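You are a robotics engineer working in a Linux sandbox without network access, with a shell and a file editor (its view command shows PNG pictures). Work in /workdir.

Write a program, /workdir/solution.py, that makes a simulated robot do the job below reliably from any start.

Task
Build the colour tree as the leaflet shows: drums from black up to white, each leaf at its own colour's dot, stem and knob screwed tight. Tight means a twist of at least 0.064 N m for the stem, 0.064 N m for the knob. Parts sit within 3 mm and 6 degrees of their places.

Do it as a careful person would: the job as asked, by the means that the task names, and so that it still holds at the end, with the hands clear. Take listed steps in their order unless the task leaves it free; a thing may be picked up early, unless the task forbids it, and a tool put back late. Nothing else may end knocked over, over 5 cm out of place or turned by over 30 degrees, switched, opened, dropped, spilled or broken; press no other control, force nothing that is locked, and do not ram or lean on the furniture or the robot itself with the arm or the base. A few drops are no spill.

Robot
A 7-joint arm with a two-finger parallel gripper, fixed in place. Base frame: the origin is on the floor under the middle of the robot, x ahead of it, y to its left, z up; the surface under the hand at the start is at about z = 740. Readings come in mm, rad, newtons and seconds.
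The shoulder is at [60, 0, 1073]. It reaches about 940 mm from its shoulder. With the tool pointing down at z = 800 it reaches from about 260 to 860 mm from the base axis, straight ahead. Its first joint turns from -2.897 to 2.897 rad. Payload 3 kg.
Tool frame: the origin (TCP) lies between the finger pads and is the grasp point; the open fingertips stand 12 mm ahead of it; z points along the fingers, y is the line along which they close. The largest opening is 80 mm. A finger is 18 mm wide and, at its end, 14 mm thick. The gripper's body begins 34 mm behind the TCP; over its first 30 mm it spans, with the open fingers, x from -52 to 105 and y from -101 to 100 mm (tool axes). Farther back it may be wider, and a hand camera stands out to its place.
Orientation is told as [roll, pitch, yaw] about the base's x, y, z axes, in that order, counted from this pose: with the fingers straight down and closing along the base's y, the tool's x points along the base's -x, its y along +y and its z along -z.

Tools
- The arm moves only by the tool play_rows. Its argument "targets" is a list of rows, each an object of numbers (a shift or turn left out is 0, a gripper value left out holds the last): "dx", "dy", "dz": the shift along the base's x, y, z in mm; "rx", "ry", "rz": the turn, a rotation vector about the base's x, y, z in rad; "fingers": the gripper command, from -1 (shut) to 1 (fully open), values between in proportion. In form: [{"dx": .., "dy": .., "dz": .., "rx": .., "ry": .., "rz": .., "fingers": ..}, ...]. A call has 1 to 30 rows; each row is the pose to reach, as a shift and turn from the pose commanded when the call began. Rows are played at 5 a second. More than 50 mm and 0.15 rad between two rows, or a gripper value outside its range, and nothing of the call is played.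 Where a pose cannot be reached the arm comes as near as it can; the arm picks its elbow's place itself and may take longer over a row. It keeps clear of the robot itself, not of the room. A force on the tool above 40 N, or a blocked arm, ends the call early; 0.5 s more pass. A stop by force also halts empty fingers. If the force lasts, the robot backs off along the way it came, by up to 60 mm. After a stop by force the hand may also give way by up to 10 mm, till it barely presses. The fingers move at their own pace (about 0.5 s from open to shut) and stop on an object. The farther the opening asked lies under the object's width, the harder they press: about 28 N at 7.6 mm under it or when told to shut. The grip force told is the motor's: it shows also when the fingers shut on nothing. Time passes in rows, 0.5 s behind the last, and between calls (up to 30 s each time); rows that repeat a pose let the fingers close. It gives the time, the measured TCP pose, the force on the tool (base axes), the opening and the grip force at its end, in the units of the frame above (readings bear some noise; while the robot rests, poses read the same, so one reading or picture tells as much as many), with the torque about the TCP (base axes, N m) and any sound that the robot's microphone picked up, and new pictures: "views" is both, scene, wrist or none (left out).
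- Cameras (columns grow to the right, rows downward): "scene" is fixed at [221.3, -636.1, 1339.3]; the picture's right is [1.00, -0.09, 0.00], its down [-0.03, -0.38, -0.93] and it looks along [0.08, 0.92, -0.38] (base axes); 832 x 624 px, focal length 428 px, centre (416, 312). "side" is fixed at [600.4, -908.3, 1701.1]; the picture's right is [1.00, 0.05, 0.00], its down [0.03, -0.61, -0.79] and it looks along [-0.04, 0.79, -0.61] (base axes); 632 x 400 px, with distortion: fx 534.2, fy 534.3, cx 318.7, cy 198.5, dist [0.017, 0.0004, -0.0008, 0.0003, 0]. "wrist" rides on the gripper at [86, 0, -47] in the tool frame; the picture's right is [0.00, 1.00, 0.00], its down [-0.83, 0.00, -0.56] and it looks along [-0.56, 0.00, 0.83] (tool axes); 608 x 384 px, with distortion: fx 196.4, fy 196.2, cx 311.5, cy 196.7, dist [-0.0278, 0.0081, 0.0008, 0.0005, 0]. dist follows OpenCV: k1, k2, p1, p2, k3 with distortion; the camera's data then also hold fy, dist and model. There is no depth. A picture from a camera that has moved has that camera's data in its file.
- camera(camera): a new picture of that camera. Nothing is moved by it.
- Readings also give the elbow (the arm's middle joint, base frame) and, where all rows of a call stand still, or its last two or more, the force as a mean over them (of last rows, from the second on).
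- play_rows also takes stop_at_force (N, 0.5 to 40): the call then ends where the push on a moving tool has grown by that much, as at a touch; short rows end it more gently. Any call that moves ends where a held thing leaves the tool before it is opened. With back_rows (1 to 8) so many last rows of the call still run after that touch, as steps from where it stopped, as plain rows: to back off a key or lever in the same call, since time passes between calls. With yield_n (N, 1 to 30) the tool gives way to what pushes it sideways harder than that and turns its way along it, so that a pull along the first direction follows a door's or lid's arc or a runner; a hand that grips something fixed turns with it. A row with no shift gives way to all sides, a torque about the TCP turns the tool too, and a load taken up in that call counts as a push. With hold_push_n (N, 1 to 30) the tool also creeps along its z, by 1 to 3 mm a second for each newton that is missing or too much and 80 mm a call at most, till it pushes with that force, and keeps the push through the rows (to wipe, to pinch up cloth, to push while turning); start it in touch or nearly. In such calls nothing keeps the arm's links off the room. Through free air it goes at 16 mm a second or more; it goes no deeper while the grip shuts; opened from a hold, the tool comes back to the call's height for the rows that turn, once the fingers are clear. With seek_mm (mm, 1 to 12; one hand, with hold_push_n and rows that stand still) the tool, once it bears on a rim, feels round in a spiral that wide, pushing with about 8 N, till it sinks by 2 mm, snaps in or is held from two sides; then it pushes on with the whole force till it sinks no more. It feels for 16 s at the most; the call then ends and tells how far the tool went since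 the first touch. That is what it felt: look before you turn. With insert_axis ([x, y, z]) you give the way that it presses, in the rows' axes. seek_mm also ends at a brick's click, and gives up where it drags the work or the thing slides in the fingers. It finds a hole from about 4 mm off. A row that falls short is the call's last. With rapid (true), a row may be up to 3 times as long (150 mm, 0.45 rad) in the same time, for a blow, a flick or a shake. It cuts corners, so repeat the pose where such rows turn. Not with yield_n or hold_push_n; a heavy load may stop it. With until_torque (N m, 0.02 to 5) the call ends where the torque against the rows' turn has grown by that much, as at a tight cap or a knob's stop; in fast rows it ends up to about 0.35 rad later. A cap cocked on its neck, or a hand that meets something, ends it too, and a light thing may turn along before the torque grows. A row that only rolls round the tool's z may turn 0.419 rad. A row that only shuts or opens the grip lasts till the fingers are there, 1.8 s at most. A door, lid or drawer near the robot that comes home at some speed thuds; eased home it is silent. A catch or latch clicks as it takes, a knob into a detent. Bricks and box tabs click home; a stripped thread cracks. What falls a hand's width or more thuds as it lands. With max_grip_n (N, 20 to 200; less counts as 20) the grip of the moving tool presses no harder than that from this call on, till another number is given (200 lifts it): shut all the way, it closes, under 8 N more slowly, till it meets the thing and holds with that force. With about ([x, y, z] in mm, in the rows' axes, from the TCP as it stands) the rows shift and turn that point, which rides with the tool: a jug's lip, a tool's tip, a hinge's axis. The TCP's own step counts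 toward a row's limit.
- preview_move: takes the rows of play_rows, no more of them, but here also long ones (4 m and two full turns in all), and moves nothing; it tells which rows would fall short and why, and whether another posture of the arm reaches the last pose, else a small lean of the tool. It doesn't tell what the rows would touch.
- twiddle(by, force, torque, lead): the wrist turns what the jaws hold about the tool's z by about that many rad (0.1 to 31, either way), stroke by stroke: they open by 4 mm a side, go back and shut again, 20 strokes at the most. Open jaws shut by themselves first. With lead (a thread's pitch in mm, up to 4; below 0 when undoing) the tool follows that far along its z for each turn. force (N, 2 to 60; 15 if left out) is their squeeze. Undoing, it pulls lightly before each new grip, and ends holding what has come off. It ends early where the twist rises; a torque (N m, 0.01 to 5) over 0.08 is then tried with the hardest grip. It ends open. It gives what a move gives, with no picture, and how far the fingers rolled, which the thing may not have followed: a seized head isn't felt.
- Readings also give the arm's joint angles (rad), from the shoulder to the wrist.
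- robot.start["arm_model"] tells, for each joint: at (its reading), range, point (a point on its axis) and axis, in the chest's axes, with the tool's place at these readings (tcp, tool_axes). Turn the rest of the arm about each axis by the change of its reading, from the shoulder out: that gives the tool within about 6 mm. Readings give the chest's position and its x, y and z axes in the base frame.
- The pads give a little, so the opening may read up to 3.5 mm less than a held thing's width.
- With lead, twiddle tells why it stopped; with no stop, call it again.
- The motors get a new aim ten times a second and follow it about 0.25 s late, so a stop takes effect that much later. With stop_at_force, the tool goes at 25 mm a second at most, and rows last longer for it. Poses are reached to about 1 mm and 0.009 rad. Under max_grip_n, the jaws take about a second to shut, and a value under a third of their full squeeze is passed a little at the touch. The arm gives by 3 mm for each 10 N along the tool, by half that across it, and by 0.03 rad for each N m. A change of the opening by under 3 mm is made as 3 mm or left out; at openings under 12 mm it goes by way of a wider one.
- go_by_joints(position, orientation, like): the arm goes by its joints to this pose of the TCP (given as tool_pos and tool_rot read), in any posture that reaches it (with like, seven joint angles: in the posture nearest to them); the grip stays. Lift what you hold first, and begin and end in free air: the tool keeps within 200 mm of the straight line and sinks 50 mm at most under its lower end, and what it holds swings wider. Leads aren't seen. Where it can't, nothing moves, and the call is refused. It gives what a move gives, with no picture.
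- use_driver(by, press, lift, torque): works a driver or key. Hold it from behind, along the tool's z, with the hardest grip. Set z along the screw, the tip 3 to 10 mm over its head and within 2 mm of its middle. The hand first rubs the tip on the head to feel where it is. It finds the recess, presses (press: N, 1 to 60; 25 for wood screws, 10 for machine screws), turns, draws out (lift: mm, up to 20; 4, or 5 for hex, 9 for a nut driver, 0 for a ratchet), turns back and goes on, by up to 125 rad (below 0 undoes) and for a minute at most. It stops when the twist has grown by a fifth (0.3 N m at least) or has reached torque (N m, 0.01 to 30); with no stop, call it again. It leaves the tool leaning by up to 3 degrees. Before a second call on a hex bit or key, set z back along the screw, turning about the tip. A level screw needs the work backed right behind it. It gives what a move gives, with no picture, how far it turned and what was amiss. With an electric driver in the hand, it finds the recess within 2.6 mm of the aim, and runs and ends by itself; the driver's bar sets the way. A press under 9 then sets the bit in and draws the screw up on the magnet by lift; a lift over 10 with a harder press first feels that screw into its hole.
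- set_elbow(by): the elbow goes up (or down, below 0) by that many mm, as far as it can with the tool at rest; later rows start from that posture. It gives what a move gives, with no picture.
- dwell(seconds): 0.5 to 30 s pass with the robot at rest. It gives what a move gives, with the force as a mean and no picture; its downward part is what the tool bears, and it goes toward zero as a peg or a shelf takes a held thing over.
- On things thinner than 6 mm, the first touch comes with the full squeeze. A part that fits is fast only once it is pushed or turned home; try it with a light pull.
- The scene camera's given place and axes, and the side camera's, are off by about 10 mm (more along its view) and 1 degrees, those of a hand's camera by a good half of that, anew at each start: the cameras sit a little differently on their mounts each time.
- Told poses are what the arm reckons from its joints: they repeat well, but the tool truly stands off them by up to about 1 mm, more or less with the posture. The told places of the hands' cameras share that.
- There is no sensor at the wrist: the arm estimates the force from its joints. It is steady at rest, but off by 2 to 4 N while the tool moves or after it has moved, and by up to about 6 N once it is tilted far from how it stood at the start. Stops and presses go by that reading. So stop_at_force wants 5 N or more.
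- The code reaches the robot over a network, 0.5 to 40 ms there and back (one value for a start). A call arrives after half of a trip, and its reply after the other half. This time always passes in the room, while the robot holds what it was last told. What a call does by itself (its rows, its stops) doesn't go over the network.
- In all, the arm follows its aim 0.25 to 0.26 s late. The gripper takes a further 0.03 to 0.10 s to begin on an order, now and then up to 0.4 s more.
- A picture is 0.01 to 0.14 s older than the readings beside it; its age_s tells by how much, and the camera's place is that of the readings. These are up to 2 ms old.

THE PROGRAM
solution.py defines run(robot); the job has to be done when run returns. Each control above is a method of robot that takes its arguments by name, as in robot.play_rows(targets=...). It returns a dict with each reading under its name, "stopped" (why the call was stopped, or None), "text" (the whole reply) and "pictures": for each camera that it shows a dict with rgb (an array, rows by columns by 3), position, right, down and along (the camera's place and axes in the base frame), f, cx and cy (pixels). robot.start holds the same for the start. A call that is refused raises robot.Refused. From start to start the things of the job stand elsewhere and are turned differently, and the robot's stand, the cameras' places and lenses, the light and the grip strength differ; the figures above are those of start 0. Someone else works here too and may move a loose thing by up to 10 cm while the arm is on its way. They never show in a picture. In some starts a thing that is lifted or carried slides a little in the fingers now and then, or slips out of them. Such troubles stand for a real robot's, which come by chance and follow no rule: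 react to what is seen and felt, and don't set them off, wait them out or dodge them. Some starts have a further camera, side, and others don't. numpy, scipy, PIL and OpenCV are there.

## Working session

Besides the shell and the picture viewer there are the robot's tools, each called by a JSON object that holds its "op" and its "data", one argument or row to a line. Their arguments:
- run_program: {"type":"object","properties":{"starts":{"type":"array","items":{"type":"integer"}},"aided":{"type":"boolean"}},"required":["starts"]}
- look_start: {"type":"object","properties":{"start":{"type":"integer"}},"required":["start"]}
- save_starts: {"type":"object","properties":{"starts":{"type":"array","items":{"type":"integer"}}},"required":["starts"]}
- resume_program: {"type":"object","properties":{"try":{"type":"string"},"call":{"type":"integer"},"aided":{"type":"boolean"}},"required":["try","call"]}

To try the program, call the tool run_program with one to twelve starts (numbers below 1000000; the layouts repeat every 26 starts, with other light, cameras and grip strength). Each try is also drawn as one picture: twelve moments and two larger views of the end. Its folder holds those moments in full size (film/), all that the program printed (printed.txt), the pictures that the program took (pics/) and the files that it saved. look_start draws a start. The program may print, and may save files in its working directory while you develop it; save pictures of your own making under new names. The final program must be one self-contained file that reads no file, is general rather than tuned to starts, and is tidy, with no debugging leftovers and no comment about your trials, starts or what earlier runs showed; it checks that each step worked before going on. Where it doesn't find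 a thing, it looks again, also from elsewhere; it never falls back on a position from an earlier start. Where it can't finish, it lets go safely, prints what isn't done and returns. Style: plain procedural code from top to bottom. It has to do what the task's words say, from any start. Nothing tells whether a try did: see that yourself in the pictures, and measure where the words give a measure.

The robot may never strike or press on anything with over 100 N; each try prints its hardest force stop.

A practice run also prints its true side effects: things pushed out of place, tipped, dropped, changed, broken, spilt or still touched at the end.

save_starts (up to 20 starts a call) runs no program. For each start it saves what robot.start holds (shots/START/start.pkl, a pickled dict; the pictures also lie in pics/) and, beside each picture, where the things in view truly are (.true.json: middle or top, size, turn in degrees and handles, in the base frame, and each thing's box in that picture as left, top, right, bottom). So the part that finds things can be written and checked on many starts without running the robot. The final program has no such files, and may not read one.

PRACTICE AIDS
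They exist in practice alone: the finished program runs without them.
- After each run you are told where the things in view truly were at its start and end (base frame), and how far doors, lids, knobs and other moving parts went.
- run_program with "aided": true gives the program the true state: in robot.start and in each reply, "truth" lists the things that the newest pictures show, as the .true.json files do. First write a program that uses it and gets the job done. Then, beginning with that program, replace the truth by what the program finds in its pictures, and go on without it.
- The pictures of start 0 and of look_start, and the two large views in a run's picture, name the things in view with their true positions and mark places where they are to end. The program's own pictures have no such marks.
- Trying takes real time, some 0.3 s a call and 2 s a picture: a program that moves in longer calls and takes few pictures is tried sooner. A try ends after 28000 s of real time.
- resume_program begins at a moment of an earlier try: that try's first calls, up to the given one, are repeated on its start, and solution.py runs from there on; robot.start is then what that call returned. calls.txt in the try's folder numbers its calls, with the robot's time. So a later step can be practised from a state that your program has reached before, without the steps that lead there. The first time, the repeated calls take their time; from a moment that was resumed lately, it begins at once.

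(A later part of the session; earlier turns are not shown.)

```bash
cd /workdir && cat lg.sh sm.sh mk.sh; ./lg.sh 024_start19 "dark blue" all | cut -c1-190 | head -120
```

```text
#!/bin/bash
# lg.sh RUN PART [all] : the log of one part
if [ -z "$3" ]; then F="^play\|^view\|^lengthwise\|^candidate\|^stock\|^attitude\|^elbow"; else F="^lengthwise\|^candidate\|^stock"; fi
awk -v p="===== $2" 'index($0,"=====")==1{on=(index($0,p)==1)} on' runs/$1/log.txt | grep -v "$F" | cut -c1-210
#!/bin/bash
# sm.sh NNN : short summary of a batch
for r in runs/$1_*; do echo "$r: $(tail -n 3 $r/printed.txt | tr '\n' ' ' | cut -c1-200)"; python3 - $r <<'P'
import sys,re,numpy as np
L=open(sys.argv[1]+'/log.txt').read().split('\n'); out=[]; now=''; c={}
for l in L:
    if l.startswith('====='): now=l[6:].rsplit(' ',1)[0]; c={}
    for k,lim in (('felt',1),('probe',1),('stock',0),('plan',0),('short',0),('twiddle',3)):
        if l.startswith(k) and now:
            c[k]=c.get(k,0)+1
            if c[k]>lim: out.append(f'{now}:{k}')
    if l.startswith('slid') and abs(float(l.split()[-1]))>1.6: out.append(f'{now}:slid{float(l.split()[-1]):.1f}')
    if 'left the tool' in l: out.append(f'{now}:LOST@'+re.findall(r'\[([^\]]*)\]',l)[0])
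from itertools import groupby
print('   ',', '.join(k+(f'x{n}' if (n:=len(list(g)))>1 else '') for k,g in groupby(out)))
P
done
#!/bin/bash
# mk.sh [experiment]  : builds solution.py with the debug helpers
cd /workdir; cat src/[0-9]*.py dev/dbg.py $1 > solution.py; python3 -m py_compile solution.py
===== dark blue 600.7
play [832.7  72.4 955.3] [ 0.487  0.002 -0.   ] err [-0.132 -0.371  0.3  ] F [-0.1, 0.8, 0.3] 13.4  t 606.4 q3 -0.52
play [832.4  72.5 980.4] [ 0.489 -0.001 -0.001] err [-0.3    0.1    0.192] F [0.1, 1.5, 0.4] 13.4  t 607.5 q3 -0.52
elbow [ 0.375  0.958 -0.52   0.988  0.436  1.292 -0.557] [ 0.098  0.876 -0.007  0.969  0.007  1.297 -0.396] [832.1  72.4 979.9] [0.487 0.    0.002] 609.2
play [833.4  72.5 914.8] [0.487 0.    0.002] err [ 0.568 -0.271 -0.2  ] F [0.6, 0.1, 0.4] 30.4  t 611.3 q3 -0.005
view 54
true dark blue [839.0, 74.0, 813.0] [ 19.8  -1.5 168.3] tilt 0 yaw -152.0 [746.0, 879.0]
leaf dark blue [871.052  91.607  -2.643] [ 8.173  2.925 -6.271] 0.535 dark blue
play [833.2  72.6 955.5] [0.487 0.    0.002] err [-0.2  0.1  0.5] F [0.6, 0.1, -0.4] 30.4  t 612.5 q3 -0.005
play [841.1  75.6 955. ] [0.496 0.    0.002] err [-0.094  0.256  0.   ] F [0.3, 1.5, -0.9] 30.4  t 613.8 q3 -0.003
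play [841.2  75.7 915.7] [0.496 0.    0.002] err [0.006 0.356 0.7  ] F [0.1, 1.6, 1.0] 30.4  t 615.6 q3 -0.002
view 55
true dark blue [839.0, 74.0, 813.0] [ 28.2  -0.7 169.2] tilt 0 yaw -152.0 [746.0, 879.0]
leaf dark blue [877.616  95.02   -2.652] [ 6.564  3.413 -0.009] 0.512 dark blue
play [841.3  75.6 954.7] [0.496 0.    0.002] err [ 0.1 -0.1 -0.3] F [0.5, 0.4, -0.6] 30.4  t 617.0 q3 0.0
play [847.3  78.6 954.5] [ 0.496  0.003 -0.007] err [-0.316 -0.421 -0.5  ] F [0.1, 1.0, 0.5] 30.4  t 618.7 q3 -0.003
play [847.5  79.4 915.2] [ 0.491  0.002 -0.002] err [-0.116  0.379  0.2  ] F [1.7, 0.2, 0.2] 30.4  t 620.8 q3 -0.002
view 56
true dark blue [839.0, 74.0, 813.0] [ 35.3  -0.5 168.7] tilt 0 yaw -152.0 [746.0, 879.0]
leaf dark blue [877.252  95.278  -2.649] [-0.364  0.258  0.003] 0.522 dark blue
play [847.7  79.3 896.9] [ 0.491  0.    -0.002] err [0.401 0.109 0.9  ] F [1.1, 1.4, 0.1] 20.6  t 622.5 q3 -0.002
play [847.5  79.5 873.9] [ 0.491  0.002 -0.002] err [ 0.201  0.309 -0.1  ] F [0.8, 0.5, 1.5] 20.6  t 624.4 q3 0.0
play [847.4  79.3 902.3] [0.491 0.    0.002] err [0.101 0.109 0.3  ] F [2.4, 0.7, -1.2] 3.2  t 626.8 q3 0.002
play [ 834.9   78.2 1016. ] [ 0.492 -0.089 -0.038] err [ 0.214  0.18  -0.661] F [1.0, 0.8, -1.8] 3.1  t 630.2 q3 0.003
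play [ 835.1   78.2 1037.2] [ 0.492 -0.089 -0.038] err [0.2   0.    0.003] F [0.9, 0.7, -1.2] 3.1  t 631.1 q3 0.005
play [ 576.2  334.1 1037.1] [-1.103 -0.004 -0.   ] err [-0.984  0.25  -0.097] F [0.5, -0.1, -0.4] 3.2  t 634.8 q3 -0.073
play [ 577.2  333.7 1037.3] [-1.101 -0.004  0.   ] err [ 0.016 -0.15   0.103] F [0.3, 0.2, -0.6] 3.2  t 636.0 q3 -0.075
view 57
true dark blue [591.0, 307.0, 974.0] [ -4.3   0.2 129.9] tilt 36 yaw 117.0 [895.0, 1053.0]
base [629.676 275.472   0.151] [-0.481  0.184 -0.001] 9 7 0.574
in hand dark blue [ 34.376  -0.    128.197] 0
end dark blue -21.5 -22.0 0.188
play [590.3 332.  951.1] [-1.12  -0.003 -0.017] err [-1.654 -0.759 -1.097] F [-6.2, -3.2, 2.0] 3.7  t 637.2 q3 -0.073
play [585.3 342.4 911. ] [-1.117 -0.148 -0.005] err [-1.025 -1.569 -0.894] F [-5.9, -1.8, 2.4] 3.7  t 638.3 q3 -0.119
play [585.2 344.1 887.8] [-1.112 -0.152 -0.003] err [-1.125  0.131 -0.094] F [-6.7, -1.3, 2.4] 4.1  t 640.0 q3 -0.119
play [584.7 343.5 903.6] [-1.115 -0.148 -0.007] err [-0.5 -0.6 -2.2] F [-3.5, -0.1, -3.1] 3.7  t 641.3 q3 -0.119
play [599.9 334.4 941.6] [-1.101 -0.005  0.   ] err [-0.101 -0.162 -0.597] F [-4.2, -1.3, -1.2] 3.6  t 642.4 q3 -0.065
play [ 600.8  335.1 1038.5] [-1.091 -0.005  0.012] err [0.9   0.7   1.303] F [0.9, 0.2, -1.4] 3.2  t 643.7 q3 -0.065
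play [ 577.6  334.8 1038.9] [-1.1   -0.002  0.009] err [0.853 0.726 1.703] F [1.1, 0.6, 0.2] 3.2  t 644.6 q3 -0.059
play [ 577.8  334.8 1037.4] [-1.099  0.002  0.002] err [1.053 0.726 0.203] F [0.7, 0.0, 0.1] 3.2  t 645.7 q3 -0.058
view 58
true dark blue [590.0, 309.0, 973.0] [ -3.2  -1.  130.8] tilt 35 yaw 117.0 [894.0, 1052.0]
base [634.802 286.882   0.042] [-0.874 -2.589 -0.027] 6 6 0.101
in hand dark blue [ 34.376  -0.    128.197] 0
end dark blue -24.25 -25.0 0.021
play [601.6 348.4 951.9] [-1.222 -0.003 -0.01 ] err [-1.926  0.471 -0.297] F [-5.6, -2.0, 0.4] 3.7  t 647.2 q3 -0.066
play [598.4 359.2 910.6] [-1.223 -0.154 -0.002] err [-0.748 -0.483 -1.294] F [-6.5, -2.8, 0.2] 3.7  t 648.3 q3 -0.115
play [598.3 360.  888.5] [-1.227 -0.15  -0.001] err [-0.848  0.317  0.606] F [-7.0, -0.3, 1.8] 4.1  t 650.0 q3 -0.113
play [597.9 359.8 904.5] [-1.234 -0.147 -0.005] err [-0.4 -0.2 -2. ] F [-5.5, -0.8, -3.0] 3.7  t 651.3 q3 -0.113
play [611.5 348.7 942. ] [-1.213  0.    -0.002] err [-0.221 -0.147 -0.197] F [-5.8, -0.7, -0.7] 3.7  t 652.4 q3 -0.059
play [ 613.2  348.7 1038.5] [-1.201  0.004  0.01 ] err [1.7   0.    1.303] F [1.1, 1.1, -0.9] 3.2  t 653.7 q3 -0.061
play [ 589.6  351.2 1038.2] [-1.21  -0.003  0.007] err [1.048 0.312 1.003] F [0.6, 0.6, -0.6] 3.2  t 654.4 q3 -0.056
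play [ 589.6  351.3 1038.2] [-1.208 -0.002  0.009] err [1.048 0.412 1.003] F [0.7, 0.7, -0.2] 3.2  t 655.5 q3 -0.056
view 59
true dark blue [599.0, 325.0, 973.0] [ -2.3  -1.1 131.7] tilt 35 yaw 111.0 [894.0, 1052.0]
base [639.39  290.179   0.038] [ 4.588  3.297 -0.004] 3 1 0.559
base [640.307 289.533   0.026] [-0.495 -1.349 -0.008] 8 6 0.63
in hand dark blue [ 34.376  -0.    128.197] 0
end dark blue -18.25 -20.0 0.109
play [609.  350.7 952.1] [-1.239  0.002 -0.016] err [-1.007 -0.37  -0.097] F [-6.2, 0.3, 0.9] 3.7  t 657.0 q3 -0.056
play [604.1 363.2 911.6] [-1.244 -0.148 -0.005] err [-1.716  0.308 -0.294] F [-7.1, -0.2, 0.1] 3.7  t 658.3 q3 -0.106
play [605.3 363.  888.6] [-1.241 -0.152  0.004] err [-0.516  0.108  0.706] F [-7.0, -1.0, 1.0] 4.1  t 660.1 q3 -0.141
play [604.9 362.7 904.3] [-1.248 -0.15   0.   ] err [-0.4 -0.3 -2.3] F [-4.2, -1.1, -2.9] 3.9  t 661.4 q3 -0.143
play [617.9 351.7 941.8] [-1.23   0.     0.002] err [-0.316 -0.157 -0.397] F [-4.0, -0.4, -1.5] 3.6  t 662.7 q3 -0.089
play [ 619.8  351.9 1037.8] [-1.217 -0.002  0.015] err [1.9   0.2   0.603] F [2.4, 1.3, -0.1] 3.2  t 663.8 q3 -0.093
play [ 595.7  354.1 1039. ] [-1.225  0.002  0.009] err [ 0.619 -0.167  1.803] F [0.3, 0.9, -1.2] 3.2  t 664.9 q3 -0.086
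play [ 595.9  354.3 1038. ] [-1.225  0.002  0.009] err [0.819 0.033 0.803] F [0.7, 1.4, -0.9] 3.2  t 666.0 q3 -0.086
view 60
true dark blue [605.0, 329.0, 972.0] [ -1.5  -0.6 132.4] tilt 33 yaw 110.0 [893.0, 1051.0]
base [645.431 292.981   5.655] [-0.876  3.449  0.035] 7 6 0.703
in hand dark blue [ 34.376  -0.    128.197] 0
end dark blue -18.0 -19.25 0.113
play [639.6 358.6 979.9] [2.609 0.    0.003] err [0.765 0.248 0.402] F [1.2, 1.5, 0.5] 3.2  t 673.0 q3 0.433
play [656.5 362.4 953.2] [ 4.388 -0.003 -0.014] err [-2.372  2.156  1.003] F [-4.3, 2.7, 0.6] 3.6  t 676.4 q3 0.709
play [661.  373.9 911.7] [ 4.391 -0.15  -0.01 ] err [-1.748  1.727 -0.194] F [-4.2, 2.8, 0.4] 3.7  t 677.7 q3 0.625
play [660.3 374.5 895.2] [ 4.377 -0.152 -0.017] err [-2.448  2.327  7.306] F [-3.5, 2.4, 0.8] 3.6 stopped in row 6: the force on the tool changed by as much a t 679.5 q3 0.616
slid dark blue -0.705
play [661.2 373.8 897.5] [ 4.394 -0.141 -0.005] err [-1.56   1.629 -1.689] F [-4.5, 4.0, -2.2] 3.7  t 680.4 q3 0.62
play [667.7 364.7 897.6] [ 4.402 -0.15  -0.005] err [-0.567  1.468 -0.589] F [-4.5, 4.5, -1.5] 4.1  t 681.9 q3 0.614
play [667.6 364.1 894.9] [ 4.4   -0.152 -0.004] err [-0.667  0.868  2.211] F [-5.3, 2.7, 4.9] 4.1  t 685.0 q3 0.611
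play [667.  365.3 894.7] [ 4.386 -0.154 -0.011] err [-1.267  2.068  6.011] F [-3.1, 2.1, 0.9] 3.7 stopped in row 4: the force on the tool changed by as much a t 686.5 q3 0.611
probe dark blue 0.54 [-3.1, 2.1, 0.9]
play [666.8 366.4 911.1] [ 4.387 -0.15  -0.011] err [-0.2  1.1 -1.6] F [-3.9, 2.8, -2.7] 3.7  t 687.8 q3 0.621
play [665.2 355.9 940.2] [ 4.396 -0.002  0.002] err [-0.707 -0.067 -1.3  ] F [-3.9, 2.6, -1.8] 3.7  t 689.1 q3 0.693
play [ 668.   353.6 1037.5] [ 4.405 -0.002  0.012] err [ 2.8 -2.3  1. ] F [0.3, -0.3, -1.5] 3.2  t 690.2 q3 0.744
play [ 650.3  370.6 1036.8] [ 4.412 -0.003  0.01 ] err [ 1.276 -1.367  0.3  ] F [2.1, 0.7, -0.9] 3.2  t 690.9 q3 0.756
play [ 650.4  372.2 1036.6] [4.403 0.    0.01 ] err [1.376 0.233 0.1  ] F [1.6, 0.9, 0.7] 3.2  t 692.0 q3 0.754
view 61
true dark blue [642.0, 349.0, 969.0] [  0.8  -1.6 134.1] tilt 30 yaw 72.0 [890.0, 1048.0]
base [649.28  290.744   5.64 ] [ 3.849 -2.238 -0.015] 4 0 2.665
base [649.455 284.776   0.061] [-1.976 -0.205  0.026] 8 7 0.78
in hand dark blue [ 34.269  -0.012 127.5  ] 0
end dark blue -20.0 -20.5 0.113
play [627.7 354.1 978.9] [0.599 0.002 0.007] err [0.072 0.225 0.323] F [0.4, 0.7, 0.9] 3.2  t 699.0 q3 0.171
play [618.8 346.2 954.7] [-1.194  0.005  0.012] err [1.798 0.876 3.2  ] F [3.0, 2.7, 3.7] 7.1  t 702.4 q3 -0.096
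play [613.2 354.4 916.1] [-1.199 -0.134 -0.002] err [ 0.76  -2.495  4.911] F [0.9, 0.4, 1.1] 0.0 stopped in row 4: the held thing left the tool; the commande t 703.5 q3 -0.143
play [612.8 354.6 934. ] [-1.197 -0.133 -0.002] err [-0.4  0.2 -0.1] F [1.3, -0.1, -0.7] 0.0  t 704.8 q3 -0.143
play [ 612.7  353.9 1075.3] [-1.197 -0.133 -0.002] err [-0.1 -0.7  0.3] F [1.3, -0.1, -0.9] 0.0  t 706.1 q3 -0.145
play [ 456.5  191.2 1074.3] [0.45  0.12  0.003] err [ 0.313 -0.205 -0.7  ] F [1.7, 0.9, -1.3] 0.0  t 709.3 q3 -0.157
play [ 456.5  191.3 1075.6] [0.449 0.119 0.002] err [ 0.313 -0.105  0.6  ] F [0.8, 1.4, -0.2] 79.9  t 710.5 q3 -0.155
view 62
true dark blue [716.0, 388.0, 761.0] [-328.8   64.   341.1] tilt 75 yaw 123.0 [739.0, 783.0]
play [ 315.7  358.3 1075.2] [ 0.949  0.119 -0.003] err [-0.222  0.384  0.2  ] F [0.6, 0.2, 0.6] 79.9  t 712.1 q3 0.101
play [ 315.8  358.1 1075.2] [ 0.949  0.119 -0.001] err [-0.122  0.184  0.2  ] F [0.5, 0.2, 0.6] 79.9  t 713.2 q3 0.101
view 63
true dark blue [716.0, 388.0, 761.0] [-267.4 -307.6  348.2] tilt 75 yaw 123.0 [739.0, 783.0]
play [ 149.2  512.7 1075.3] [ 1.4    0.12  -0.005] err [0.843 0.262 0.3  ] F [1.4, -0.2, -1.0] 79.9  t 715.7 q3 0.356
elbow [ 1.042 -0.016  0.356  2.053  0.002  1.225 -0.003] [ 1.042 -0.016  0.356  2.053  0.     1.225 -0.003] [ 149.1  512.7 1075.2] [ 1.4    0.12  -0.005] 717.7
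play [ 148.3  512.7 1075.1] [ 1.4    0.12  -0.005] err [-0.057  0.262  0.1  ] F [0.5, -0.9, -0.6] 79.9  t 718.8 q3 0.356
view 64
true dark blue [716.0, 388.0, 761.0] [  14.1 -579.1  384.4] tilt 75 yaw 123.0 [739.0, 783.0]
play [ 391.7  605.  1075.7] [1.072 0.124 0.003] err [ 0.445 -0.285  0.7  ] F [0.6, 0.5, 0.5] 79.9  t 720.5 q3 0.215
play [ 391.4  605.6 1074.5] [1.074 0.122 0.001] err [ 0.145  0.315 -0.5  ] F [0.3, 1.1, 0.6] 79.9  t 721.8 q3 0.215
view 65
true dark blue [716.0, 388.0, 761.0] [  23.7 -389.4  381.7] tilt 75 yaw 123.0 [739.0, 783.0]
play [ 564.7  469.9 1074.7] [0.751 0.119 0.005] err [-0.141 -0.456 -0.3  ] F [-0.1, 1.4, 0.6] 79.9  t 723.5 q3 0.099
play [ 564.6  469.9 1074.7] [0.752 0.117 0.004] err [-0.241 -0.456 -0.3  ] F [-0.1, 1.5, 0.7] 79.9  t 724.9 q3 0.099
view 66
true dark blue [716.0, 388.0, 761.0] [ -65.4 -164.5  371. ] tilt 75 yaw 123.0 [739.0, 783.0]
play [ 742.4  102.8 1075. ] [0.145 0.122 0.   ] err [ 0.153 -0.347  0.   ] F [1.0, 1.0, 0.7] 79.9  t 727.8 q3 -0.176
```

```bash
cd /workdir && cat > dev/t1.py <<'E'
import sys,re,glob,numpy as np
for r in sorted(sum([glob.glob('runs/%s_*'%b) for b in sys.argv[1:]],[])):
    L=open(r+'/log.txt').read().split('\n'); now=''; first=True; plays=[]
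    base=None
    for i,l in enumerate(L):
        if l.startswith('====='): now=l[6:].rsplit(' ',1)[0]; first=True; plays=[]
        if l.startswith('base ['): base=np.array(re.findall(r'\[([^\]]*)\]',l)[0].split(),float)
        if l.startswith('play'): plays.append(np.array(re.findall(r'\[([^\]]*)\]',l)[0].split(),float))
        if l.startswith('true') and 'drum' not in l and 'crown' not in l:
            g=re.findall(r'\[([^\]]*)\]',l); q=np.array(g[1].split(),float); tilt=float(l.split('tilt')[1].split()[0])
            c=eval('['+g[0]+']')
            if c[2]>930 and first:
                first=False
                # distance of the transit line from the stem
                hi=[p for p in plays if p[2]>1030][-6:]
                a,b=hi[0][:2],hi[-1][:2]
                t=np.clip((base[:2]-a)@(b-a)/max((b-a)@(b-a),1),0,1); d=np.linalg.norm(a+t*(b-a)-base[:2])
                if tilt>=1 or abs(q[2]-128)>2.5 or abs(q[0]-34)>2.5: print(r[5:],now,q,'tilt',tilt,'path-stem %.0f'%d)
E
python3 dev/t1.py 023 024; ./lg.sh 024_start30 "dark blue" all | cut -c1-190 | head -24;  grep "^base" runs/024_start30/log.txt | tail -1;  ./lg.sh 024_start17 "black" all | cut -c1-190 | head -24
```

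```text
023_start1 light blue [ 33.6   0.  133.7] tilt 0.0 path-stem 79
023_start1 green [ 32.7  -0.2 132.3] tilt 1.0 path-stem 77
023_start13 lime [ 33.5   0.9 128.1] tilt 1.0 path-stem 59
023_start13 pink [ 34.5  -0.5 134.7] tilt 0.0 path-stem 76
023_start14 light blue [ 35.6   0.5 127.8] tilt 1.0 path-stem 79
023_start14 teal [ 35.3   0.2 127.3] tilt 1.0 path-stem 76
023_start15 light blue [ 35.1   0.  127.6] tilt 1.0 path-stem 79
023_start15 dark blue [3.530e+01 1.000e-01 1.351e+02] tilt 0.0 path-stem 12
023_start15 pink [ 36.7  -1.1 128. ] tilt 0.0 path-stem 77
023_start17 teal [ 34.6  -0.6 127.1] tilt 1.0 path-stem 73
023_start18 teal [ 34.7   0.9 127.6] tilt 1.0 path-stem 66
023_start20 pink [ 34.3  -0.7 127.5] tilt 1.0 path-stem 77
023_start22 light blue [ 34.9  -0.5 128.5] tilt 1.0 path-stem 80
023_start22 teal [3.590e+01 1.000e-01 1.278e+02] tilt 1.0 path-stem 76
023_start22 dark blue [ 37.1  -0.4 128.3] tilt 1.0 path-stem 25
023_start22 lime [ 37.4  -0.6 127.6] tilt 1.0 path-stem 42
023_start22 pink [ 35.2  -0.7 128. ] tilt 1.0 path-stem 78
023_start22 orange [ 35.7  -1.1 127.4] tilt 1.0 path-stem 29
023_start23 green [ 3.490e+01 -1.000e-01  1.279e+02] tilt 1.0 path-stem 74
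023_start23 dark blue [ 3.470e+01 -1.000e-01  1.287e+02] tilt 1.0 path-stem 9
023_start23 yellow [ 35.7  -0.4 127.8] tilt 1.0 path-stem 79
023_start24 light blue [3.590e+01 1.000e-01 1.278e+02] tilt 1.0 path-stem 79
023_start24 green [ 35.2  -0.2 127.6] tilt 1.0 path-stem 74
023_start24 purple [ 37.2   0.8 127.5] tilt 1.0 path-stem 20
023_start24 pink [ 37.1   1.1 128.1] tilt 0.0 path-stem 77
023_start6 light blue [ 35.6   0.  133.1] tilt 0.0 path-stem 79
023_start6 dark blue [ 34.3  -0.9 127.8] tilt 1.0 path-stem 14
023_start6 purple [ 33.8  -0.2 127.5] tilt 1.0 path-stem 12
023_start6 yellow [ 34.1  -0.8 133. ] tilt 0.0 path-stem 79
023_start6 red [ 34.1  -1.  128.3] tilt 1.0 path-stem 74
024_start0 green [ 35.1   0.4 136.8] tilt 1.0 path-stem 77
024_start0 dark blue [2.860e+01 1.000e-01 1.316e+02] tilt 4.0 path-stem 7
024_start0 lime [ 34.3  -1.2 128. ] tilt 1.0 path-stem 53
024_start0 yellow [ 34.2  -0.7 127.6] tilt 1.0 path-stem 79
024_start0 pink [ 35.2  -0.6 133. ] tilt 0.0 path-stem 76
024_start0 red [ 34.7  -0.6 127.9] tilt 1.0 path-stem 77
024_start1 green [ 34.4   0.7 127.4] tilt 1.0 path-stem 77
024_start1 purple [ 34.9   0.5 127.3] tilt 1.0 path-stem 38
024_start1 pink [ 34.2  -0.6 128.1] tilt 1.0 path-stem 74
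024_start1 orange [ 35.    1.3 127.5] tilt 1.0 path-stem 19
024_start14 light blue [ 34.8   0.8 127.6] tilt 1.0 path-stem 79
024_start14 dark blue [ 35.1   0.5 127.5] tilt 1.0 path-stem 7
024_start14 red [ 36.   -0.7 127.9] tilt 1.0 path-stem 75
024_start19 teal [ 34.6  -0.9 128.5] tilt 1.0 path-stem 71
024_start19 dark blue [ -4.3   0.2 129.9] tilt 36.0 path-stem 4
024_start21 yellow [ 22.3  -0.2 127.8] tilt 0.0 path-stem 79
024_start24 green [ 34.1  -0.6 127.1] tilt 1.0 path-stem 75
024_start24 dark blue [ 36.6   0.2 129.2] tilt 0.0 path-stem 5
024_start25 light blue [ 34.5  -0.6 128.4] tilt 1.0 path-stem 80
024_start25 green [ 34.5  -0.8 128.3] tilt 1.0 path-stem 71
024_start25 dark blue [3.430e+01 1.000e-01 1.334e+02] tilt 0.0 path-stem 23
024_start25 purple [ 35.   -0.6 127.9] tilt 1.0 path-stem 5
024_start29 teal [ 3.480e+01 -1.000e-01  1.279e+02] tilt 1.0 path-stem 76
024_start29 dark blue [ 35.6   0.9 134.4] tilt 1.0 path-stem 9
024_start29 purple [ 2.350e+01 -1.000e-01  1.279e+02] tilt 11.0 path-stem 3
024_start7 light blue [ 34.8   0.4 131.5] tilt 0.0 path-stem 80
024_start7 green [ 34.4   0.7 127.9] tilt 1.0 path-stem 74
024_start7 dark blue [ 34.7  -1.1 127.8] tilt 1.0 path-stem 1
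024_start7 purple [ 35.9  -0.2 131.7] tilt 0.0 path-stem 22
024_start7 yellow [ 35.3   0.6 127.7] tilt 1.0 path-stem 78
===== dark blue 561.5
play [807.8  96.2 954.5] [1.101 0.003 0.002] err [-0.265  0.657 -0.5  ] F [-0.3, 0.6, 0.2] 13.3  t 565.6 q3 -0.476
play [808.1  96.5 974.4] [1.103 0.004 0.002] err [ 0.3    0.3   -0.116] F [1.0, 0.9, -1.4] 13.3  t 566.6 q3 -0.478
elbow [ 0.435  0.841 -0.476  1.183  0.374  1.204 -1.14 ] [ 0.082  0.771  0.072  1.166 -0.054  1.21  -0.951] [808.5  96.2 975.3] [1.103 0.004 0.004] 568.4
play [807.8  95.9 914.6] [1.103 0.002 0.002] err [-0.265  0.357 -0.4  ] F [0.8, 0.4, -0.4] 30.3  t 569.9 q3 0.07
view 41
true dark blue [804.0, 89.0, 813.0] [ 33.2   0.1 168.1] tilt 0 yaw -118.0 [746.0, 879.0]
leaf dark blue [824.155 127.511  -2.062] [ 0.66   1.671 -6.304] 0.517 dark blue
play [807.8  97.6 894.5] [ 1.079  0.004 -0.002] err [-0.305  0.062 -1.5  ] F [0.6, 1.0, -0.5] 20.4  t 571.0 q3 0.065
play [807.6  97.6 874.4] [ 1.079 -0.005 -0.003] err [-0.505  0.062  0.4  ] F [0.6, 0.1, -0.7] 20.4  t 572.9 q3 0.066
play [807.7  97.4 902.5] [ 1.078 -0.005 -0.004] err [-0.405 -0.138  0.5  ] F [0.3, 0.7, -2.0] 3.0  t 575.4 q3 0.07
play [ 807.7   97.4 1017.5] [ 1.078 -0.005 -0.004] err [0. 0. 0.] F [1.0, 1.1, -1.5] 3.0  t 577.6 q3 0.079
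play [ 807.6   97.4 1036.1] [ 1.078 -0.004 -0.004] err [-0.1   0.   -1.03] F [1.2, -0.2, -1.2] 3.0  t 578.5 q3 0.079
play [ 652.2  190.  1036.4] [ 0.072 -0.007 -0.005] err [ 183.526 -110.172   -0.73 ] F [0.7, 0.7, -0.2] 0.0 stopped in row 9: the held thing left the tool; the commande t 580.8 q3 0.0
play [ 652.   189.8 1074.7] [ 0.073 -0.007 -0.005] err [-0.2 -0.2 -0.3] F [0.2, 1.3, -1.2] 0.0  t 581.5 q3 0.003
play [ 449.8  203.7 1074.8] [ 0.482  0.119 -0.002] err [-0.141 -0.128 -0.2  ] F [0.6, 1.1, -1.4] 0.0  t 583.2 q3 0.093
play [ 449.7  203.7 1074.7] [ 0.482  0.119 -0.002] err [-0.241 -0.128 -0.3  ] F [0.4, 1.3, -1.5] 79.5  t 584.8 q3 0.093
view 42
true dark blue [710.0, 252.0, 758.0] [-263.3  -77.3  351.1] tilt 103 yaw 141.0 [738.0, 777.0]
play [ 305.4  365.2 1075.4] [0.977 0.121 0.002] err [ 0.915 -0.624  0.4  ] F [0.7, 0.9, -0.6] 79.5  t 587.1 q3 0.332
elbow [ 0.625 -0.272  0.332  2.316  0.091  1.204 -0.075] [ 0.955 -0.257  0.021  2.318  0.007  1.201 -0.005] [ 305.6  364.9 1075.2] [0.977 0.121 0.002] 589.1
play [ 304.2  365.6 1075.5] [0.977 0.121 0.002] err [-0.285 -0.224  0.5  ] F [1.8, -0.6, -0.3] 79.5  t 590.3 q3 0.024
view 43
true dark blue [710.0, 252.0, 758.0] [-144.7 -400.5  364.8] tilt 103 yaw 141.0 [738.0, 777.0]
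base [520.86  240.898   0.139] [0.377 0.456 0.   ] 10 8 0.672
===== black drum 226.2
attitude [0.272 0.    0.   ] 36.475 214.216
play [ 620.5 -144.   954.8] [ 0.267 -0.002  0.   ] err [-0.332  0.094 -0.2  ] F [-0.7, 0.0, -0.8] 29.5  t 228.3 q3 -0.335
elbow [ 0.073  0.243 -0.335  2.086  0.11   0.827 -0.595] [-0.248  0.229 -0.003  2.089  0.005  0.819 -0.525] [ 620.5 -143.8  954.4] [ 0.27  -0.005  0.002] 229.7
play [ 620.3 -143.8  955.4] [ 0.271 -0.002 -0.003] err [-0.532  0.294  0.4  ] F [-1.3, 1.3, -1.2] 79.6  t 230.8 q3 -0.005
view 19
true black drum [621.0, -144.0, 752.0] [ -0.2   0.2 203.4] tilt 0 yaw 5.0 [740.0, 764.0]
sight black drum [ 620.132 -143.994  740.   ] [-0.7  0.1  0. ] 0.362
play [ 620.3 -143.7  794. ] [ 0.27   0.002 -0.002] err [0.168 0.294 0.   ] F [-1.6, 0.6, -0.4] 59.5  t 232.9 q3 -0.005
view 20
true black drum [621.0, -144.0, 752.0] [-0.7 -0.4 42. ] tilt 0 yaw 5.0 [740.0, 764.0]
sight black drum [ 620.832 -143.594  740.   ] [0.7 0.4 0. ] 0.409
play [ 620.8 -144.2  784. ] [ 0.27   0.002 -0.002] err [-0.032 -0.606  0.   ] F [-0.1, 1.5, 0.5] 48.6  t 234.2 q3 -0.005
play [ 620.7 -143.9  758.2] [ 0.27   0.002 -0.002] err [-0.132 -0.306  0.2  ] F [-1.0, 0.2, 0.5] 48.6  t 236.3 q3 -0.005
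held black drum [-0.246  0.    18.399] 39.1
play [ 620.6 -143.6  783.9] [ 0.27   0.002 -0.002] err [-0.1  0.3  0.5] F [-0.6, 1.3, -1.1] 39.1  t 238.8 q3 -0.005
play [ 620.7 -143.6  955.7] [0.271 0.001 0.002] err [0.1 0.  0.7] F [0.0, -0.3, -0.9] 39.1  t 240.1 q3 -0.003
attitude [0.831 0.    0.   ] 78.058 245.133
play [ 621.1 -143.6  964.7] [0.271 0.001 0.002] err [ 0.4  0.  -0.3] F [0.1, 0.2, -0.9] 39.1  t 240.8 q3 -0.005
play [593.1 169.2 965.4] [ 0.831  0.    -0.002] err [-0.439  0.187  0.4  ] F [-0.5, 0.0, 0.2] 0.0 stopped in row 7: the held thing left the tool; the commande t 242.9 q3 0.258
play [ 592.6  169.1 1075.5] [ 0.829 -0.003  0.   ] err [-0.5 -0.1  0.5] F [-1.8, -0.6, 0.0] 0.0  t 244.0 q3 0.262
play [ 479.6  133.  1074.1] [0.304 0.117 0.002] err [ 0.172  0.034 -0.9  ] F [-1.0, 0.7, -2.3] 0.0  t 245.5 q3 0.257
play [ 479.6  133.1 1075.3] [ 0.307  0.125 -0.003] err [0.172 0.134 0.3  ] F [-0.8, 1.4, -1.3] 80.0  t 246.6 q3 0.258
view 21
```

```bash
cd /workdir && for r in runs/01[5-9]_* runs/02*; do s=$(awk '/^slid/{v=$NF; if (v>2.5) {$1="";printf "%s;",$0}} /^=====/{now=$2" "$3} /left the tool/{printf " LOST %s z=%s;",now,$0~/\[/?substr($0,index($0,"["),24):""}' $r/log.txt 2>/dev/null); [ -n "$s" ] && echo "$(basename $r): $s"; done | cut -c1-260
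```

```text
021_start12:  LOST green 455.4 z=[286.9 575.2 902.3] [ 0.;
021_start7:  LOST purple 636.5 z=[762.2 266.9 960.7] [ 0.;
022_start1:  LOST dark grey z=[415.1 412.8 783. ] [ 1.;
022_start11:  light blue 6.302; teal 6.447; green 3.727; lime 6.646; yellow 5.269;
022_start12:  lime 4.542; purple 3.126;
022_start8:  light blue 4.451; teal 3.043; lime 8.895; pink 2.514;
023_start1:  light blue 5.207; green 7.482;
023_start13:  LOST pink 647.7 z=[271.2 698.3 902. ] [0.9; pink 6.511;
023_start15:  light blue 7.355; dark blue 6.901;
023_start17:  pink 2.723; LOST crown 823.9 z=[688.8 -33.5 955.5] [ 0.;
023_start6:  LOST dark grey z=[253.2 421.6 926.4] [1.6; light blue 4.893; yellow 4.141; yellow 6.208;
024_start0:  LOST green 463.4 z=[415.2 595.6 902.2] [ 0.; green 9.351; dark blue 3.972; purple 3.776; pink 5.562;
024_start1:  LOST teal 433.1 z=[787.8 117.3 902.3] [1.0; LOST red 760.6 z=[744.9 138.4 901.8] [ 0.;
024_start17:  LOST black drum z=[593.1 169.2 965.4] [ 0.;
024_start19:  LOST dark blue z=[613.2 354.4 916.1] [-1.;
024_start25:  green 3.436; dark blue 5.622;
024_start29:  green 3.389; dark blue 6.743; crown 6.399; knob 4.201;
024_start30:  light blue 6.977; LOST dark blue z=[ 652.2  190.  1036.4] [;
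024_start7:  mid grey drum 15.4; light blue 3.277; purple 4.227;
```

```bash
cd /workdir && ./lg.sh 024_start21 "yellow" | cut -c1-150 | head -24; ./lg.sh 024_start14 "yellow" | cut -c1-150 | head -30; grep -n "40 N\|above 40\|force on the tool rose" runs/024_start1/log.txt | head; cat dev/hv.py; cat dev/lib.py
```

```text
===== yellow 642.7
true yellow [771.0, 213.0, 813.0] [ 30.3  -0.5 169. ] tilt 0 yaw -105.0 [746.0, 879.0]
leaf yellow [779.012 242.129  -1.833] [-1.429 -8.737 -6.274] 0.342 yellow
true yellow [771.0, 213.0, 813.0] [ 21.2   0.4 168.1] tilt 0 yaw -105.0 [746.0, 879.0]
leaf yellow [778.623 242.025  -1.827] [-0.389 -0.104  0.006] 0.359 yellow
true yellow [576.0, 325.0, 975.0] [ 22.3  -0.2 127.8] tilt 0 yaw -63.0 [909.0, 1042.0]
base [523.611 380.36    0.156] [-0.69   0.295 -0.   ] 8 7 0.932
in hand yellow [ 34.662  -0.    127.397] 0
end yellow -9.0 -10.25 0.097
slid yellow -1.468
probe yellow 5.7 [1.5, -2.9, 0.7]
seat yellow 1.851 [0.5, -2.1, 1.5] [-0.091  0.007]
true yellow [577.0, 322.0, 973.0] [ 25.8   0.1 128.2] tilt 3 yaw -63.0 [904.0, 1042.0]
base [523.655 380.291   0.157] [ 0.044 -0.069  0.001] 7 7 0.107
in hand yellow [ 34.45    0.004 125.944] 0
end yellow -1.75 -2.75 0.104
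swing yellow -0.028 True
slid yellow -0.547
probe yellow 6.669 [-0.1, -1.3, 0.5]
seat yellow 8.302 [0.9, -3.4, -1.1] [0.01  0.002]
true yellow [577.0, 322.0, 972.0] [ 24.    0.2 128.5] tilt 4 yaw -63.0 [903.0, 1042.0]
base [523.372 380.088   0.157] [-0.284 -0.203  0.   ] 8 7 0.666
in hand yellow [ 30.958   0.003 126.318] 0
end yellow -1.25 -2.5 0.099
===== yellow 693.5
true yellow [783.0, 28.0, 813.0] [ 31.3   0.1 168. ] tilt 0 yaw -166.0 [746.0, 879.0]
leaf yellow [826.851  38.334  -2.906] [ 4.839  0.424 -6.292] 0.601 yellow
true yellow [783.0, 28.0, 813.0] [ 36.3  -0.1 168.4] tilt 0 yaw -166.0 [746.0, 879.0]
leaf yellow [825.992  38.482  -2.9  ] [-0.859  0.148  0.006] 0.609 yellow
true yellow [581.0, 173.0, 976.0] [ 35.4  -0.2 128.1] tilt 0 yaw -63.0 [909.0, 1043.0]
base [522.5   241.058   0.156] [-0.512  0.544  0.003] 7 7 0.12
in hand yellow [ 34.251  -0.    128.4  ] 0
end yellow -17.0 -17.25 0.305
swing yellow -0.148 True
slid yellow -3.751
swing yellow 0.01 True
probe yellow 0.1 [-0.2, -0.6, 0.7]
true yellow [584.0, 166.0, 974.0] [ 35.9  -0.  128. ] tilt 8 yaw -63.0 [902.0, 1046.0]
base [522.581 240.979   0.155] [ 0.081 -0.079 -0.001] 7 7 0.145
in hand yellow [ 16.76    0.    128.178] 0
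end yellow 0.25 0.0 0.254
swing yellow -0.002 False
slid yellow 0.132
probe yellow 0.123 [0.2, -1.4, 0.7]
true yellow [584.0, 165.0, 974.0] [ 35.9   0.8 128.3] tilt 8 yaw -63.0 [902.0, 1046.0]
base [522.669 240.718   0.155] [ 0.088 -0.261  0.   ] 7 7 0.127
in hand yellow [ 16.762  -0.001 128.309] 0
end yellow 0.5 0.5 0.242
swing yellow 0.002 False
slid yellow -0.23
probe yellow 0.055 [0.4, 0.5, 0.6]
true yellow [584.0, 165.0, 974.0] [ 36.4   0.4 127.8] tilt 8 yaw -63.0 [902.0, 1046.0]
base [522.424 240.778   0.155] [-0.245  0.06  -0.   ] 7 7 0.11
in hand yellow [ 16.758   0.    128.079] 0
775:twiddle | time_s: 978.1; tool_pos: [594.0, 311.7, 919.2]; ft_force: [0.9, -0.8, 0.2]; mean force: [0.85, -0.66, 0.11]; wrist_torque: [0.1, 0.14, 0.28]; opening: 44.7; grip_force: 0.0; stops so far: 1, the hardest at 40 N; fingers rolled: 18.5; strokes: 7
776:twiddle | time_s: 1039.5; tool_pos: [594.3, 311.1, 916.2]; ft_force: [0.6, -1.9, 0.9]; mean force: [0.5, -1.52, 0.74]; wrist_torque: [0.3, -0.25, 0.12]; opening: 44.5; grip_force: 0.1; stops so far: 1, the hardest at 40 N; fingers rolled: 15.708; strokes: 6
777:twiddle | time_s: 1071.5; tool_pos: [594.2, 311.0, 916.0]; ft_force: [-0.1, 0.6, 0.3]; mean force: [-0.11, 0.6, 0.34]; wrist_torque: [0.0, -0.02, 0.21]; opening: 44.1; grip_force: 0.1; stops so far: 1, the hardest at 40 N; fingers rolled: 3.229; strokes: 4; stopped: the twist at the wrist rose to the torque asked for
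from h1 import *
# hv.py run:name[:k] ...  crops of held-leaf views
ims=[]
for a in sys.argv[1:]:
    r,n=a.split(':')[:2]
    for rr,k,m,q,tilt in held_cases([r]):
        if m==n:
            v=V(r,k); ims.append(cv2.resize((255*(v.rgb[70:330,251:371]/255)**0.7).astype(np.uint8),None,fx=2.4,fy=2.4,interpolation=cv2.INTER_CUBIC))
save(np.concatenate(ims[:6],1))
import sys, glob, pickle, json, os, time
sys.path.insert(0,'/workdir/dev')
import numpy as np
from PIL import Image
from geo import sheet, truth
np.set_printoptions(suppress=True,precision=3,linewidth=200)
def trace(*a): print(*[np.round(x,3) if isinstance(x,(np.ndarray,float,np.floating)) else x for x in a])
for _f in sorted(glob.glob('/workdir/src/[0-9]*.py')): exec(compile(open(_f).read(),_f,'exec'))
job.mount=np.zeros(7)
def save(im,path='/workdir/v/a.png',g=1.0,k=1):
    im=np.clip(np.asarray(im,float),0,255); im=(255*(im/255)**g).astype(np.uint8)
    if k!=1: im=cv2.resize(im,None,fx=k,fy=k,interpolation=cv2.INTER_CUBIC)
    Image.fromarray(im).save(path)
def loadv(f):
    d=pickle.load(open(f,'rb')); d['rgb']=d['rgb'].astype(np.float32); return SimpleNamespace(**d)
def loadrun(r):
    vs=[loadv(f) for f in sorted(glob.glob(f'/workdir/runs/{r}/view*.pkl'))]
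    m=[v for v in vs if v.base is not None]
    if m: job.mount=np.r_[m[0].mount,0][:7]; job.base=m[0].base
    return vs
def show(vs,out='/workdir/v/a.png',cols=3,scale=1): sheet([(v.rgb if hasattr(v,'rgb') else v).clip(0,255).astype(np.uint8) for v in vs],out,cols,scale)
def table_colour(vs):
    ring=at_height(job.base,TABLE)+135*heading(np.arange(90)*np.pi/45)
    job.table_colour=np.median(np.concatenate([colours_at(v,ring)[in_sight(v,ring)] for v in vs[1:6]]),0)
def truth_of(vs):
    T={}
    for v in vs:
        for t in v.truth or []: T[t['name'].replace(' colour leaf','')]=t
    return T
R10=sorted(r for r in os.listdir('/workdir/runs') if r[:3]=='010')
def setup(r):
    vs=loadrun(r); table_colour(vs)
    dots=np.median([colours_at(v,dot_places(job.base)) for v in vs[:5]],0)
    job.hues=dict(zip(DOTS,hue_and_saturation(dots)[0])); return vs
def true_leaf(t):
    a=np.radians(t['yaw']); return np.array([*(np.array(t['centre'])-heading(a)*t['size'][0]/2)[:2],a])
def overlay(v,name,pose,box=(100,384,230,390),k=3):
    im=cv2.resize((255*(v.rgb/255)**0.7).astype(np.uint8),None,fx=k,fy=k,interpolation=cv2.INTER_CUBIC)
    eye=(camera_pose(v)[0]-pose[0])@pose[1]
    for x,z in leaf_corners(name,eye):
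        for y in (-1,1):
            a,b=((project(v,pose[0]+np.array([[x,2*y,z],[x,4*y,z]])@pose[1].T)+0.5)*k-0.5)
            cv2.line(im,tuple((a*16).astype(int)),tuple((b*16).astype(int)),(255,255,255),1,cv2.LINE_AA,4)
    return im[box[0]*k:box[1]*k,box[2]*k:box[3]*k]
```

```bash
cd /workdir && for r in runs/022_start{11,12,8} runs/023_start{1,13,15,17,6} runs/024_start{0,25,29,30,7,2,1}; do echo "$(basename $r): $(awk '/^slid/{printf "%s %.1f, ",$2,$NF}' $r/log.txt)"; done | cut -c1-330; ./lg.sh 024_start7 "mid grey" all | cut -c1-170; ./lg.sh 024_start29 "knob" | cut -c1-170;  ./lg.sh 024_start29 "crown" | cut -c1-170
```

```text
022_start11: stem 0.1, black -0.7, dark 0.3, dark -0.2, mid -0.2, pale 0.2, white 0.1, white -0.1, white -0.1, light 6.3, teal 6.4, green 3.7, dark -0.7, lime 6.6, purple 2.2, yellow 5.3, pink -0.5, red -0.4, orange 2.2, crown 0.2, knob -0.4, 
022_start12: stem -0.1, black 0.3, dark 0.3, dark -0.2, mid 0.0, pale 0.2, white 0.3, light -0.3, teal -0.3, green -0.5, dark -0.5, lime 4.5, purple 3.1, yellow -0.4, pink -0.4, red -0.6, orange -0.3, crown 0.2, knob 0.1, 
022_start8: stem -0.1, black 0.2, dark 0.2, mid 0.3, pale 0.5, white 0.4, light 4.5, teal 3.0, green -0.8, dark -0.5, lime 8.9, purple -0.5, yellow -0.5, pink -0.8, pink 2.5, red -0.6, orange -0.7, crown 0.1, knob 0.2, 
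023_start1: stem 0.2, black 0.2, dark 0.2, mid 0.1, pale 0.2, white 0.6, light 5.2, teal 2.2, green 7.5, green 0.4, 
023_start13: stem -0.1, black 0.5, dark 0.4, mid 0.5, pale 0.3, white 0.6, light -0.1, teal -0.1, green -0.2, dark -0.3, lime -0.3, purple -0.4, yellow -0.2, pink 6.5, red 0.0, orange -0.0, crown 0.2, knob 0.3, 
023_start15: stem 0.2, black 0.5, dark 0.3, mid 0.4, pale 0.1, white 0.1, light 0.2, light 7.4, teal 0.1, green -0.1, dark 6.9, lime -0.0, purple 0.3, yellow -0.2, pink 0.2, red 0.4, 
023_start17: stem -0.2, black 0.1, dark 0.1, mid 0.4, pale -0.1, white 0.3, light 0.2, teal 0.2, green -0.1, dark 0.3, lime -0.2, purple 0.0, yellow 0.4, pink 2.7, red 0.0, orange -0.3, 
023_start6: stem -0.2, stem -0.4, black 0.3, dark 0.4, mid 0.2, pale 0.3, white 0.3, light 4.9, teal 0.3, green -0.1, dark -0.1, lime -0.6, lime 0.6, purple -0.2, yellow 4.1, yellow 6.2, pink -0.3, red -0.3, orange -0.2, crown 0.5, knob 0.2, 
024_start0: stem -0.1, black 0.3, dark 0.5, mid -0.2, pale 0.4, white 0.3, light -0.1, teal -0.3, green 9.4, dark 4.0, lime 0.4, purple 3.8, yellow -0.1, pink 5.6, red -0.2, orange -0.2, crown 0.4, knob 1.7, 
024_start25: stem 0.1, black 0.5, dark -0.0, mid 0.4, pale 0.4, pale -0.1, pale -0.1, pale -0.0, pale 0.1, white 0.5, light -0.1, teal 0.0, green -2.9, green 3.4, dark 5.6, lime -0.4, purple 0.4, yellow -0.3, pink -0.1, red -0.1, orange -0.2, crown 0.6, knob 0.1, 
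024_start29: stem 0.0, black 0.2, dark -0.0, mid 0.1, pale 0.4, white 0.1, light 0.1, teal 0.1, green -3.2, green 3.4, dark 6.7, lime -0.1, purple 0.4, yellow 0.1, pink 0.1, red -1.9, red 2.0, orange 0.2, crown 6.4, knob 4.2, 
024_start30: stem 0.1, black 0.2, dark 0.2, mid 0.3, pale 0.1, white -0.1, light 7.0, light 0.1, teal 0.1, green 0.0, 
024_start7: stem -0.2, black 0.3, dark 0.1, mid 15.4, pale 0.4, white 0.1, light 3.3, teal 0.1, green 0.3, dark -0.1, lime 0.2, purple 4.2, yellow 0.0, pink -0.2, red 0.1, orange -0.4, crown 0.2, knob -0.0, 
024_start2: stem -0.1, black 0.6, dark 0.0, mid 0.7, pale 0.1, white 0.2, light -0.4, teal 0.3, green -0.8, green 0.4, green 0.2, dark -0.3, lime -0.3, purple 0.2, yellow -0.1, pink -0.3, red -0.1, orange -0.2, crown 0.1, knob 0.3, 
024_start1: stem 0.1, black 0.0, dark 0.3, mid 0.5, pale 0.0, light 0.2, teal -0.1, green -1.8, green 2.1, dark 0.0, lime -0.2, purple -0.1, yellow 0.1, pink 2.2, red -0.2, orange 0.1, crown 0.3, knob 0.1, 
===== mid grey drum 289.6
attitude [1.85 0.   0.  ] 43.112 158.366
play [214.3 617.1 954.9] [ 1.843  0.    -0.003] err [ 0.539 -0.131 -0.1  ] F [2.2, -1.2, -2.0] 49.6  t 292.3 q3 0.511
play [214.  616.9 965.9] [ 1.843 -0.004 -0.004] err [-0.3   -0.2   -0.114] F [2.3, 0.3, -2.3] 49.6  t 293.0 q3 0.518
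elbow [ 0.864  0.435  0.511  1.848 -0.265  0.923 -0.347] [ 1.267  0.368  0.065  1.852 -0.03   0.916 -0.497] [213.7 617.2 966.2] [ 1.843 -0.007 -0.003] 294.5
play [214.4 616.1 954.9] [1.852 0.    0.   ] err [ 0.639 -1.131 -0.1  ] F [0.2, -0.8, -1.6] 79.6  t 295.6 q3 0.068
view 25
true mid grey drum [214.0, 617.0, 752.0] [ -1.    0.1 202.9] tilt 0 yaw -115.0 [740.0, 764.0]
sight mid grey drum [214.661 616.731 740.   ] [ 0.9 -0.5  0. ] 0.374
play [215.1 616.7 793.5] [1.852 0.    0.   ] err [ 0.439 -0.031 -0.5  ] F [0.8, 1.3, 1.0] 59.6  t 297.7 q3 0.047
view 26
true mid grey drum [214.0, 617.0, 752.0] [-0.6  1.  41.5] tilt 0 yaw -115.0 [740.0, 764.0]
sight mid grey drum [214.661 617.331 740.   ] [0.  0.6 0. ] 0.347
play [214.1 617.2 783.6] [1.852 0.    0.   ] err [-0.561 -0.131 -0.4  ] F [0.3, 0.1, -1.5] 49.6  t 299.0 q3 0.047
play [215.1 617.2 757.9] [1.852 0.    0.   ] err [ 0.439 -0.131 -0.1  ] F [1.2, -0.4, 0.4] 49.6  t 301.1 q3 0.047
held mid grey drum [-0.068  0.    17.8  ] 38.4
play [214.8 617.6 782.9] [ 1.852 -0.001  0.   ] err [0.  0.3 0.1] F [0.4, -0.8, -3.0] 37.2  t 304.1 q3 0.054
play [215.2 617.  955.2] [ 1.852 -0.001  0.   ] err [ 0.4 -0.6  0.2] F [1.7, -0.5, -1.2] 37.2  t 305.5 q3 0.056
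attitude [1.144 0.    0.   ] 120.644 147.994
play [215.1 616.9 964.3] [1.852 0.    0.   ] err [-0.1 -0.1 -0.7] F [0.9, -1.8, -1.6] 37.2  t 306.3 q3 0.058
play [594.  382.1 964.9] [ 1.141  0.002 -0.   ] err [-0.255  0.033 -0.1  ] F [1.0, 0.4, -0.4] 37.2  t 308.8 q3 -0.225
play [594.4 382.1 949.7] [ 1.143  0.003 -0.002] err [0.145 0.033 0.1  ] F [0.4, -1.3, -1.0] 37.2  t 309.9 q3 -0.22
play [594.3 381.9 947.8] [ 1.143  0.003 -0.002] err [ 0.045 -0.167  0.2  ] F [0.1, -1.1, -1.9] 37.2  t 311.0 q3 -0.22
view 27
true mid grey drum [594.0, 382.0, 927.0] [-0.   0.4 20.8] tilt 0 yaw -151.0 [915.0, 939.0]
base [594.158 381.994   0.157] [-0.125 -0.135  0.   ] 10 10 0.079
play [584.8 386.3 944. ] [ 1.143  0.002 -0.002] err [-0.225  0.232  0.4  ] F [1.9, -0.7, -2.5] 37.2  t 312.0 q3 -0.215
play [584.8 386.4 943. ] [ 1.143  0.003 -0.002] err [-0.225  0.332 21.4  ] F [1.6, 0.3, -1.9] 37.2 stopped in row 2: the force on the tool changed by as much a t 313.0 q3
slid mid grey drum 15.4
play [584.8 386.4 947.1] [ 1.143  0.003 -0.002] err [-0.234  0.387  0.1  ] F [0.5, 0.7, -3.0] 37.2  t 313.7 q3 -0.215
in hand mid grey drum [-1.588 -0.067 33.196] [-0.115  0.031 33.2  ] 0.268
play [594.2 381.6 946.6] [ 1.143 -0.005 -0.002] err [ 0.098 -0.198 -0.4  ] F [1.0, 0.9, -0.1] 37.2  t 315.1 q3 -0.213
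play [593.8 381.7 895.1] [ 1.143 -0.005  0.   ] err [-0.302 -0.098  0.1  ] F [-0.4, 0.8, -1.4] 37.2  t 319.2 q3 -0.192
felt mid grey drum 0 861.902 [-0.4, 0.8, -1.4] False
play [593.7 381.5 914.9] [ 1.143 -0.005 -0.002] err [-0.2 -0.2 -0.2] F [2.1, 0.3, -1.6] 47.2  t 321.0 q3 -0.194
play [593.7 381.6 955. ] [ 1.142 -0.007 -0.002] err [0.  0.1 0. ] F [1.1, 0.8, 0.4] 47.2  t 321.7 q3 -0.197
===== knob 831.7
sight knob [747.449  11.591 740.   ] [-0.8 -0.5  0. ] 0.375
sight knob [746.649  11.791 740.   ] [-0.8  0.2  0. ] 0.373
held knob [-0.022  0.    16.199] 28.4
base [523.607 310.58    0.16 ] [-0.011  0.208  0.   ] 5 4 0.997
slid knob 4.201
in hand knob [ 0.738 -0.059 20.4  ] [-0.022 -0.017 20.4  ] 0.42
felt knob 0 905.699 [-0.4, -0.4, 0.9] True
twiddle | time_s: 917.8; tool_pos: [522.9, 310.9, 922.6]; ft_force: [1.4, -0.2, 0.7]; mean force: [1.62, -0.18, 0.68]; wrist_torque: [-0.01, 0.13, 0.0]; opening: 44.5; gr
twiddle | time_s: 977.7; tool_pos: [523.3, 310.3, 919.4]; ft_force: [1.6, 0.6, -0.6]; mean force: [1.45, 0.64, -0.27]; wrist_torque: [-0.1, 0.1, -0.1]; opening: 44.8; gri
twiddle | time_s: 1011.6; tool_pos: [523.4, 309.9, 919.2]; ft_force: [1.0, -0.4, -0.2]; mean force: [0.97, -0.26, -0.09]; wrist_torque: [-0.03, 0.01, 0.0]; opening: 45.0;
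===== crown 801.7
true crown [782.0, -124.0, 747.0] [ -0.3  -0.5 208.4] tilt 0 yaw 23.0 [740.0, 754.0]
sight crown [ 781.749 -124.209  740.   ] [-0.4 -1.2  0. ] 0.314
true crown [782.0, -124.0, 747.0] [-0.   0.2 45.9] tilt 0 yaw 23.0 [740.0, 754.0]
sight crown [ 782.049 -124.009  740.   ] [0.3 0.2 0. ] 0.305
held crown [-0.314 -0.    17.101] 26.5
true crown [524.0, 310.0, 931.0] [-0.1 -0.  15.9] tilt 0 yaw 49.0 [923.0, 938.0]
base [523.619 310.372   0.159] [-0.461  0.226 -0.001] 6 5 0.538
slid crown 6.399
in hand crown [-0.954  0.027 23.5  ] [-0.314  0.    23.5  ] 0.271
felt crown 0 883.9 [1.3, -0.2, 1.2] True
```

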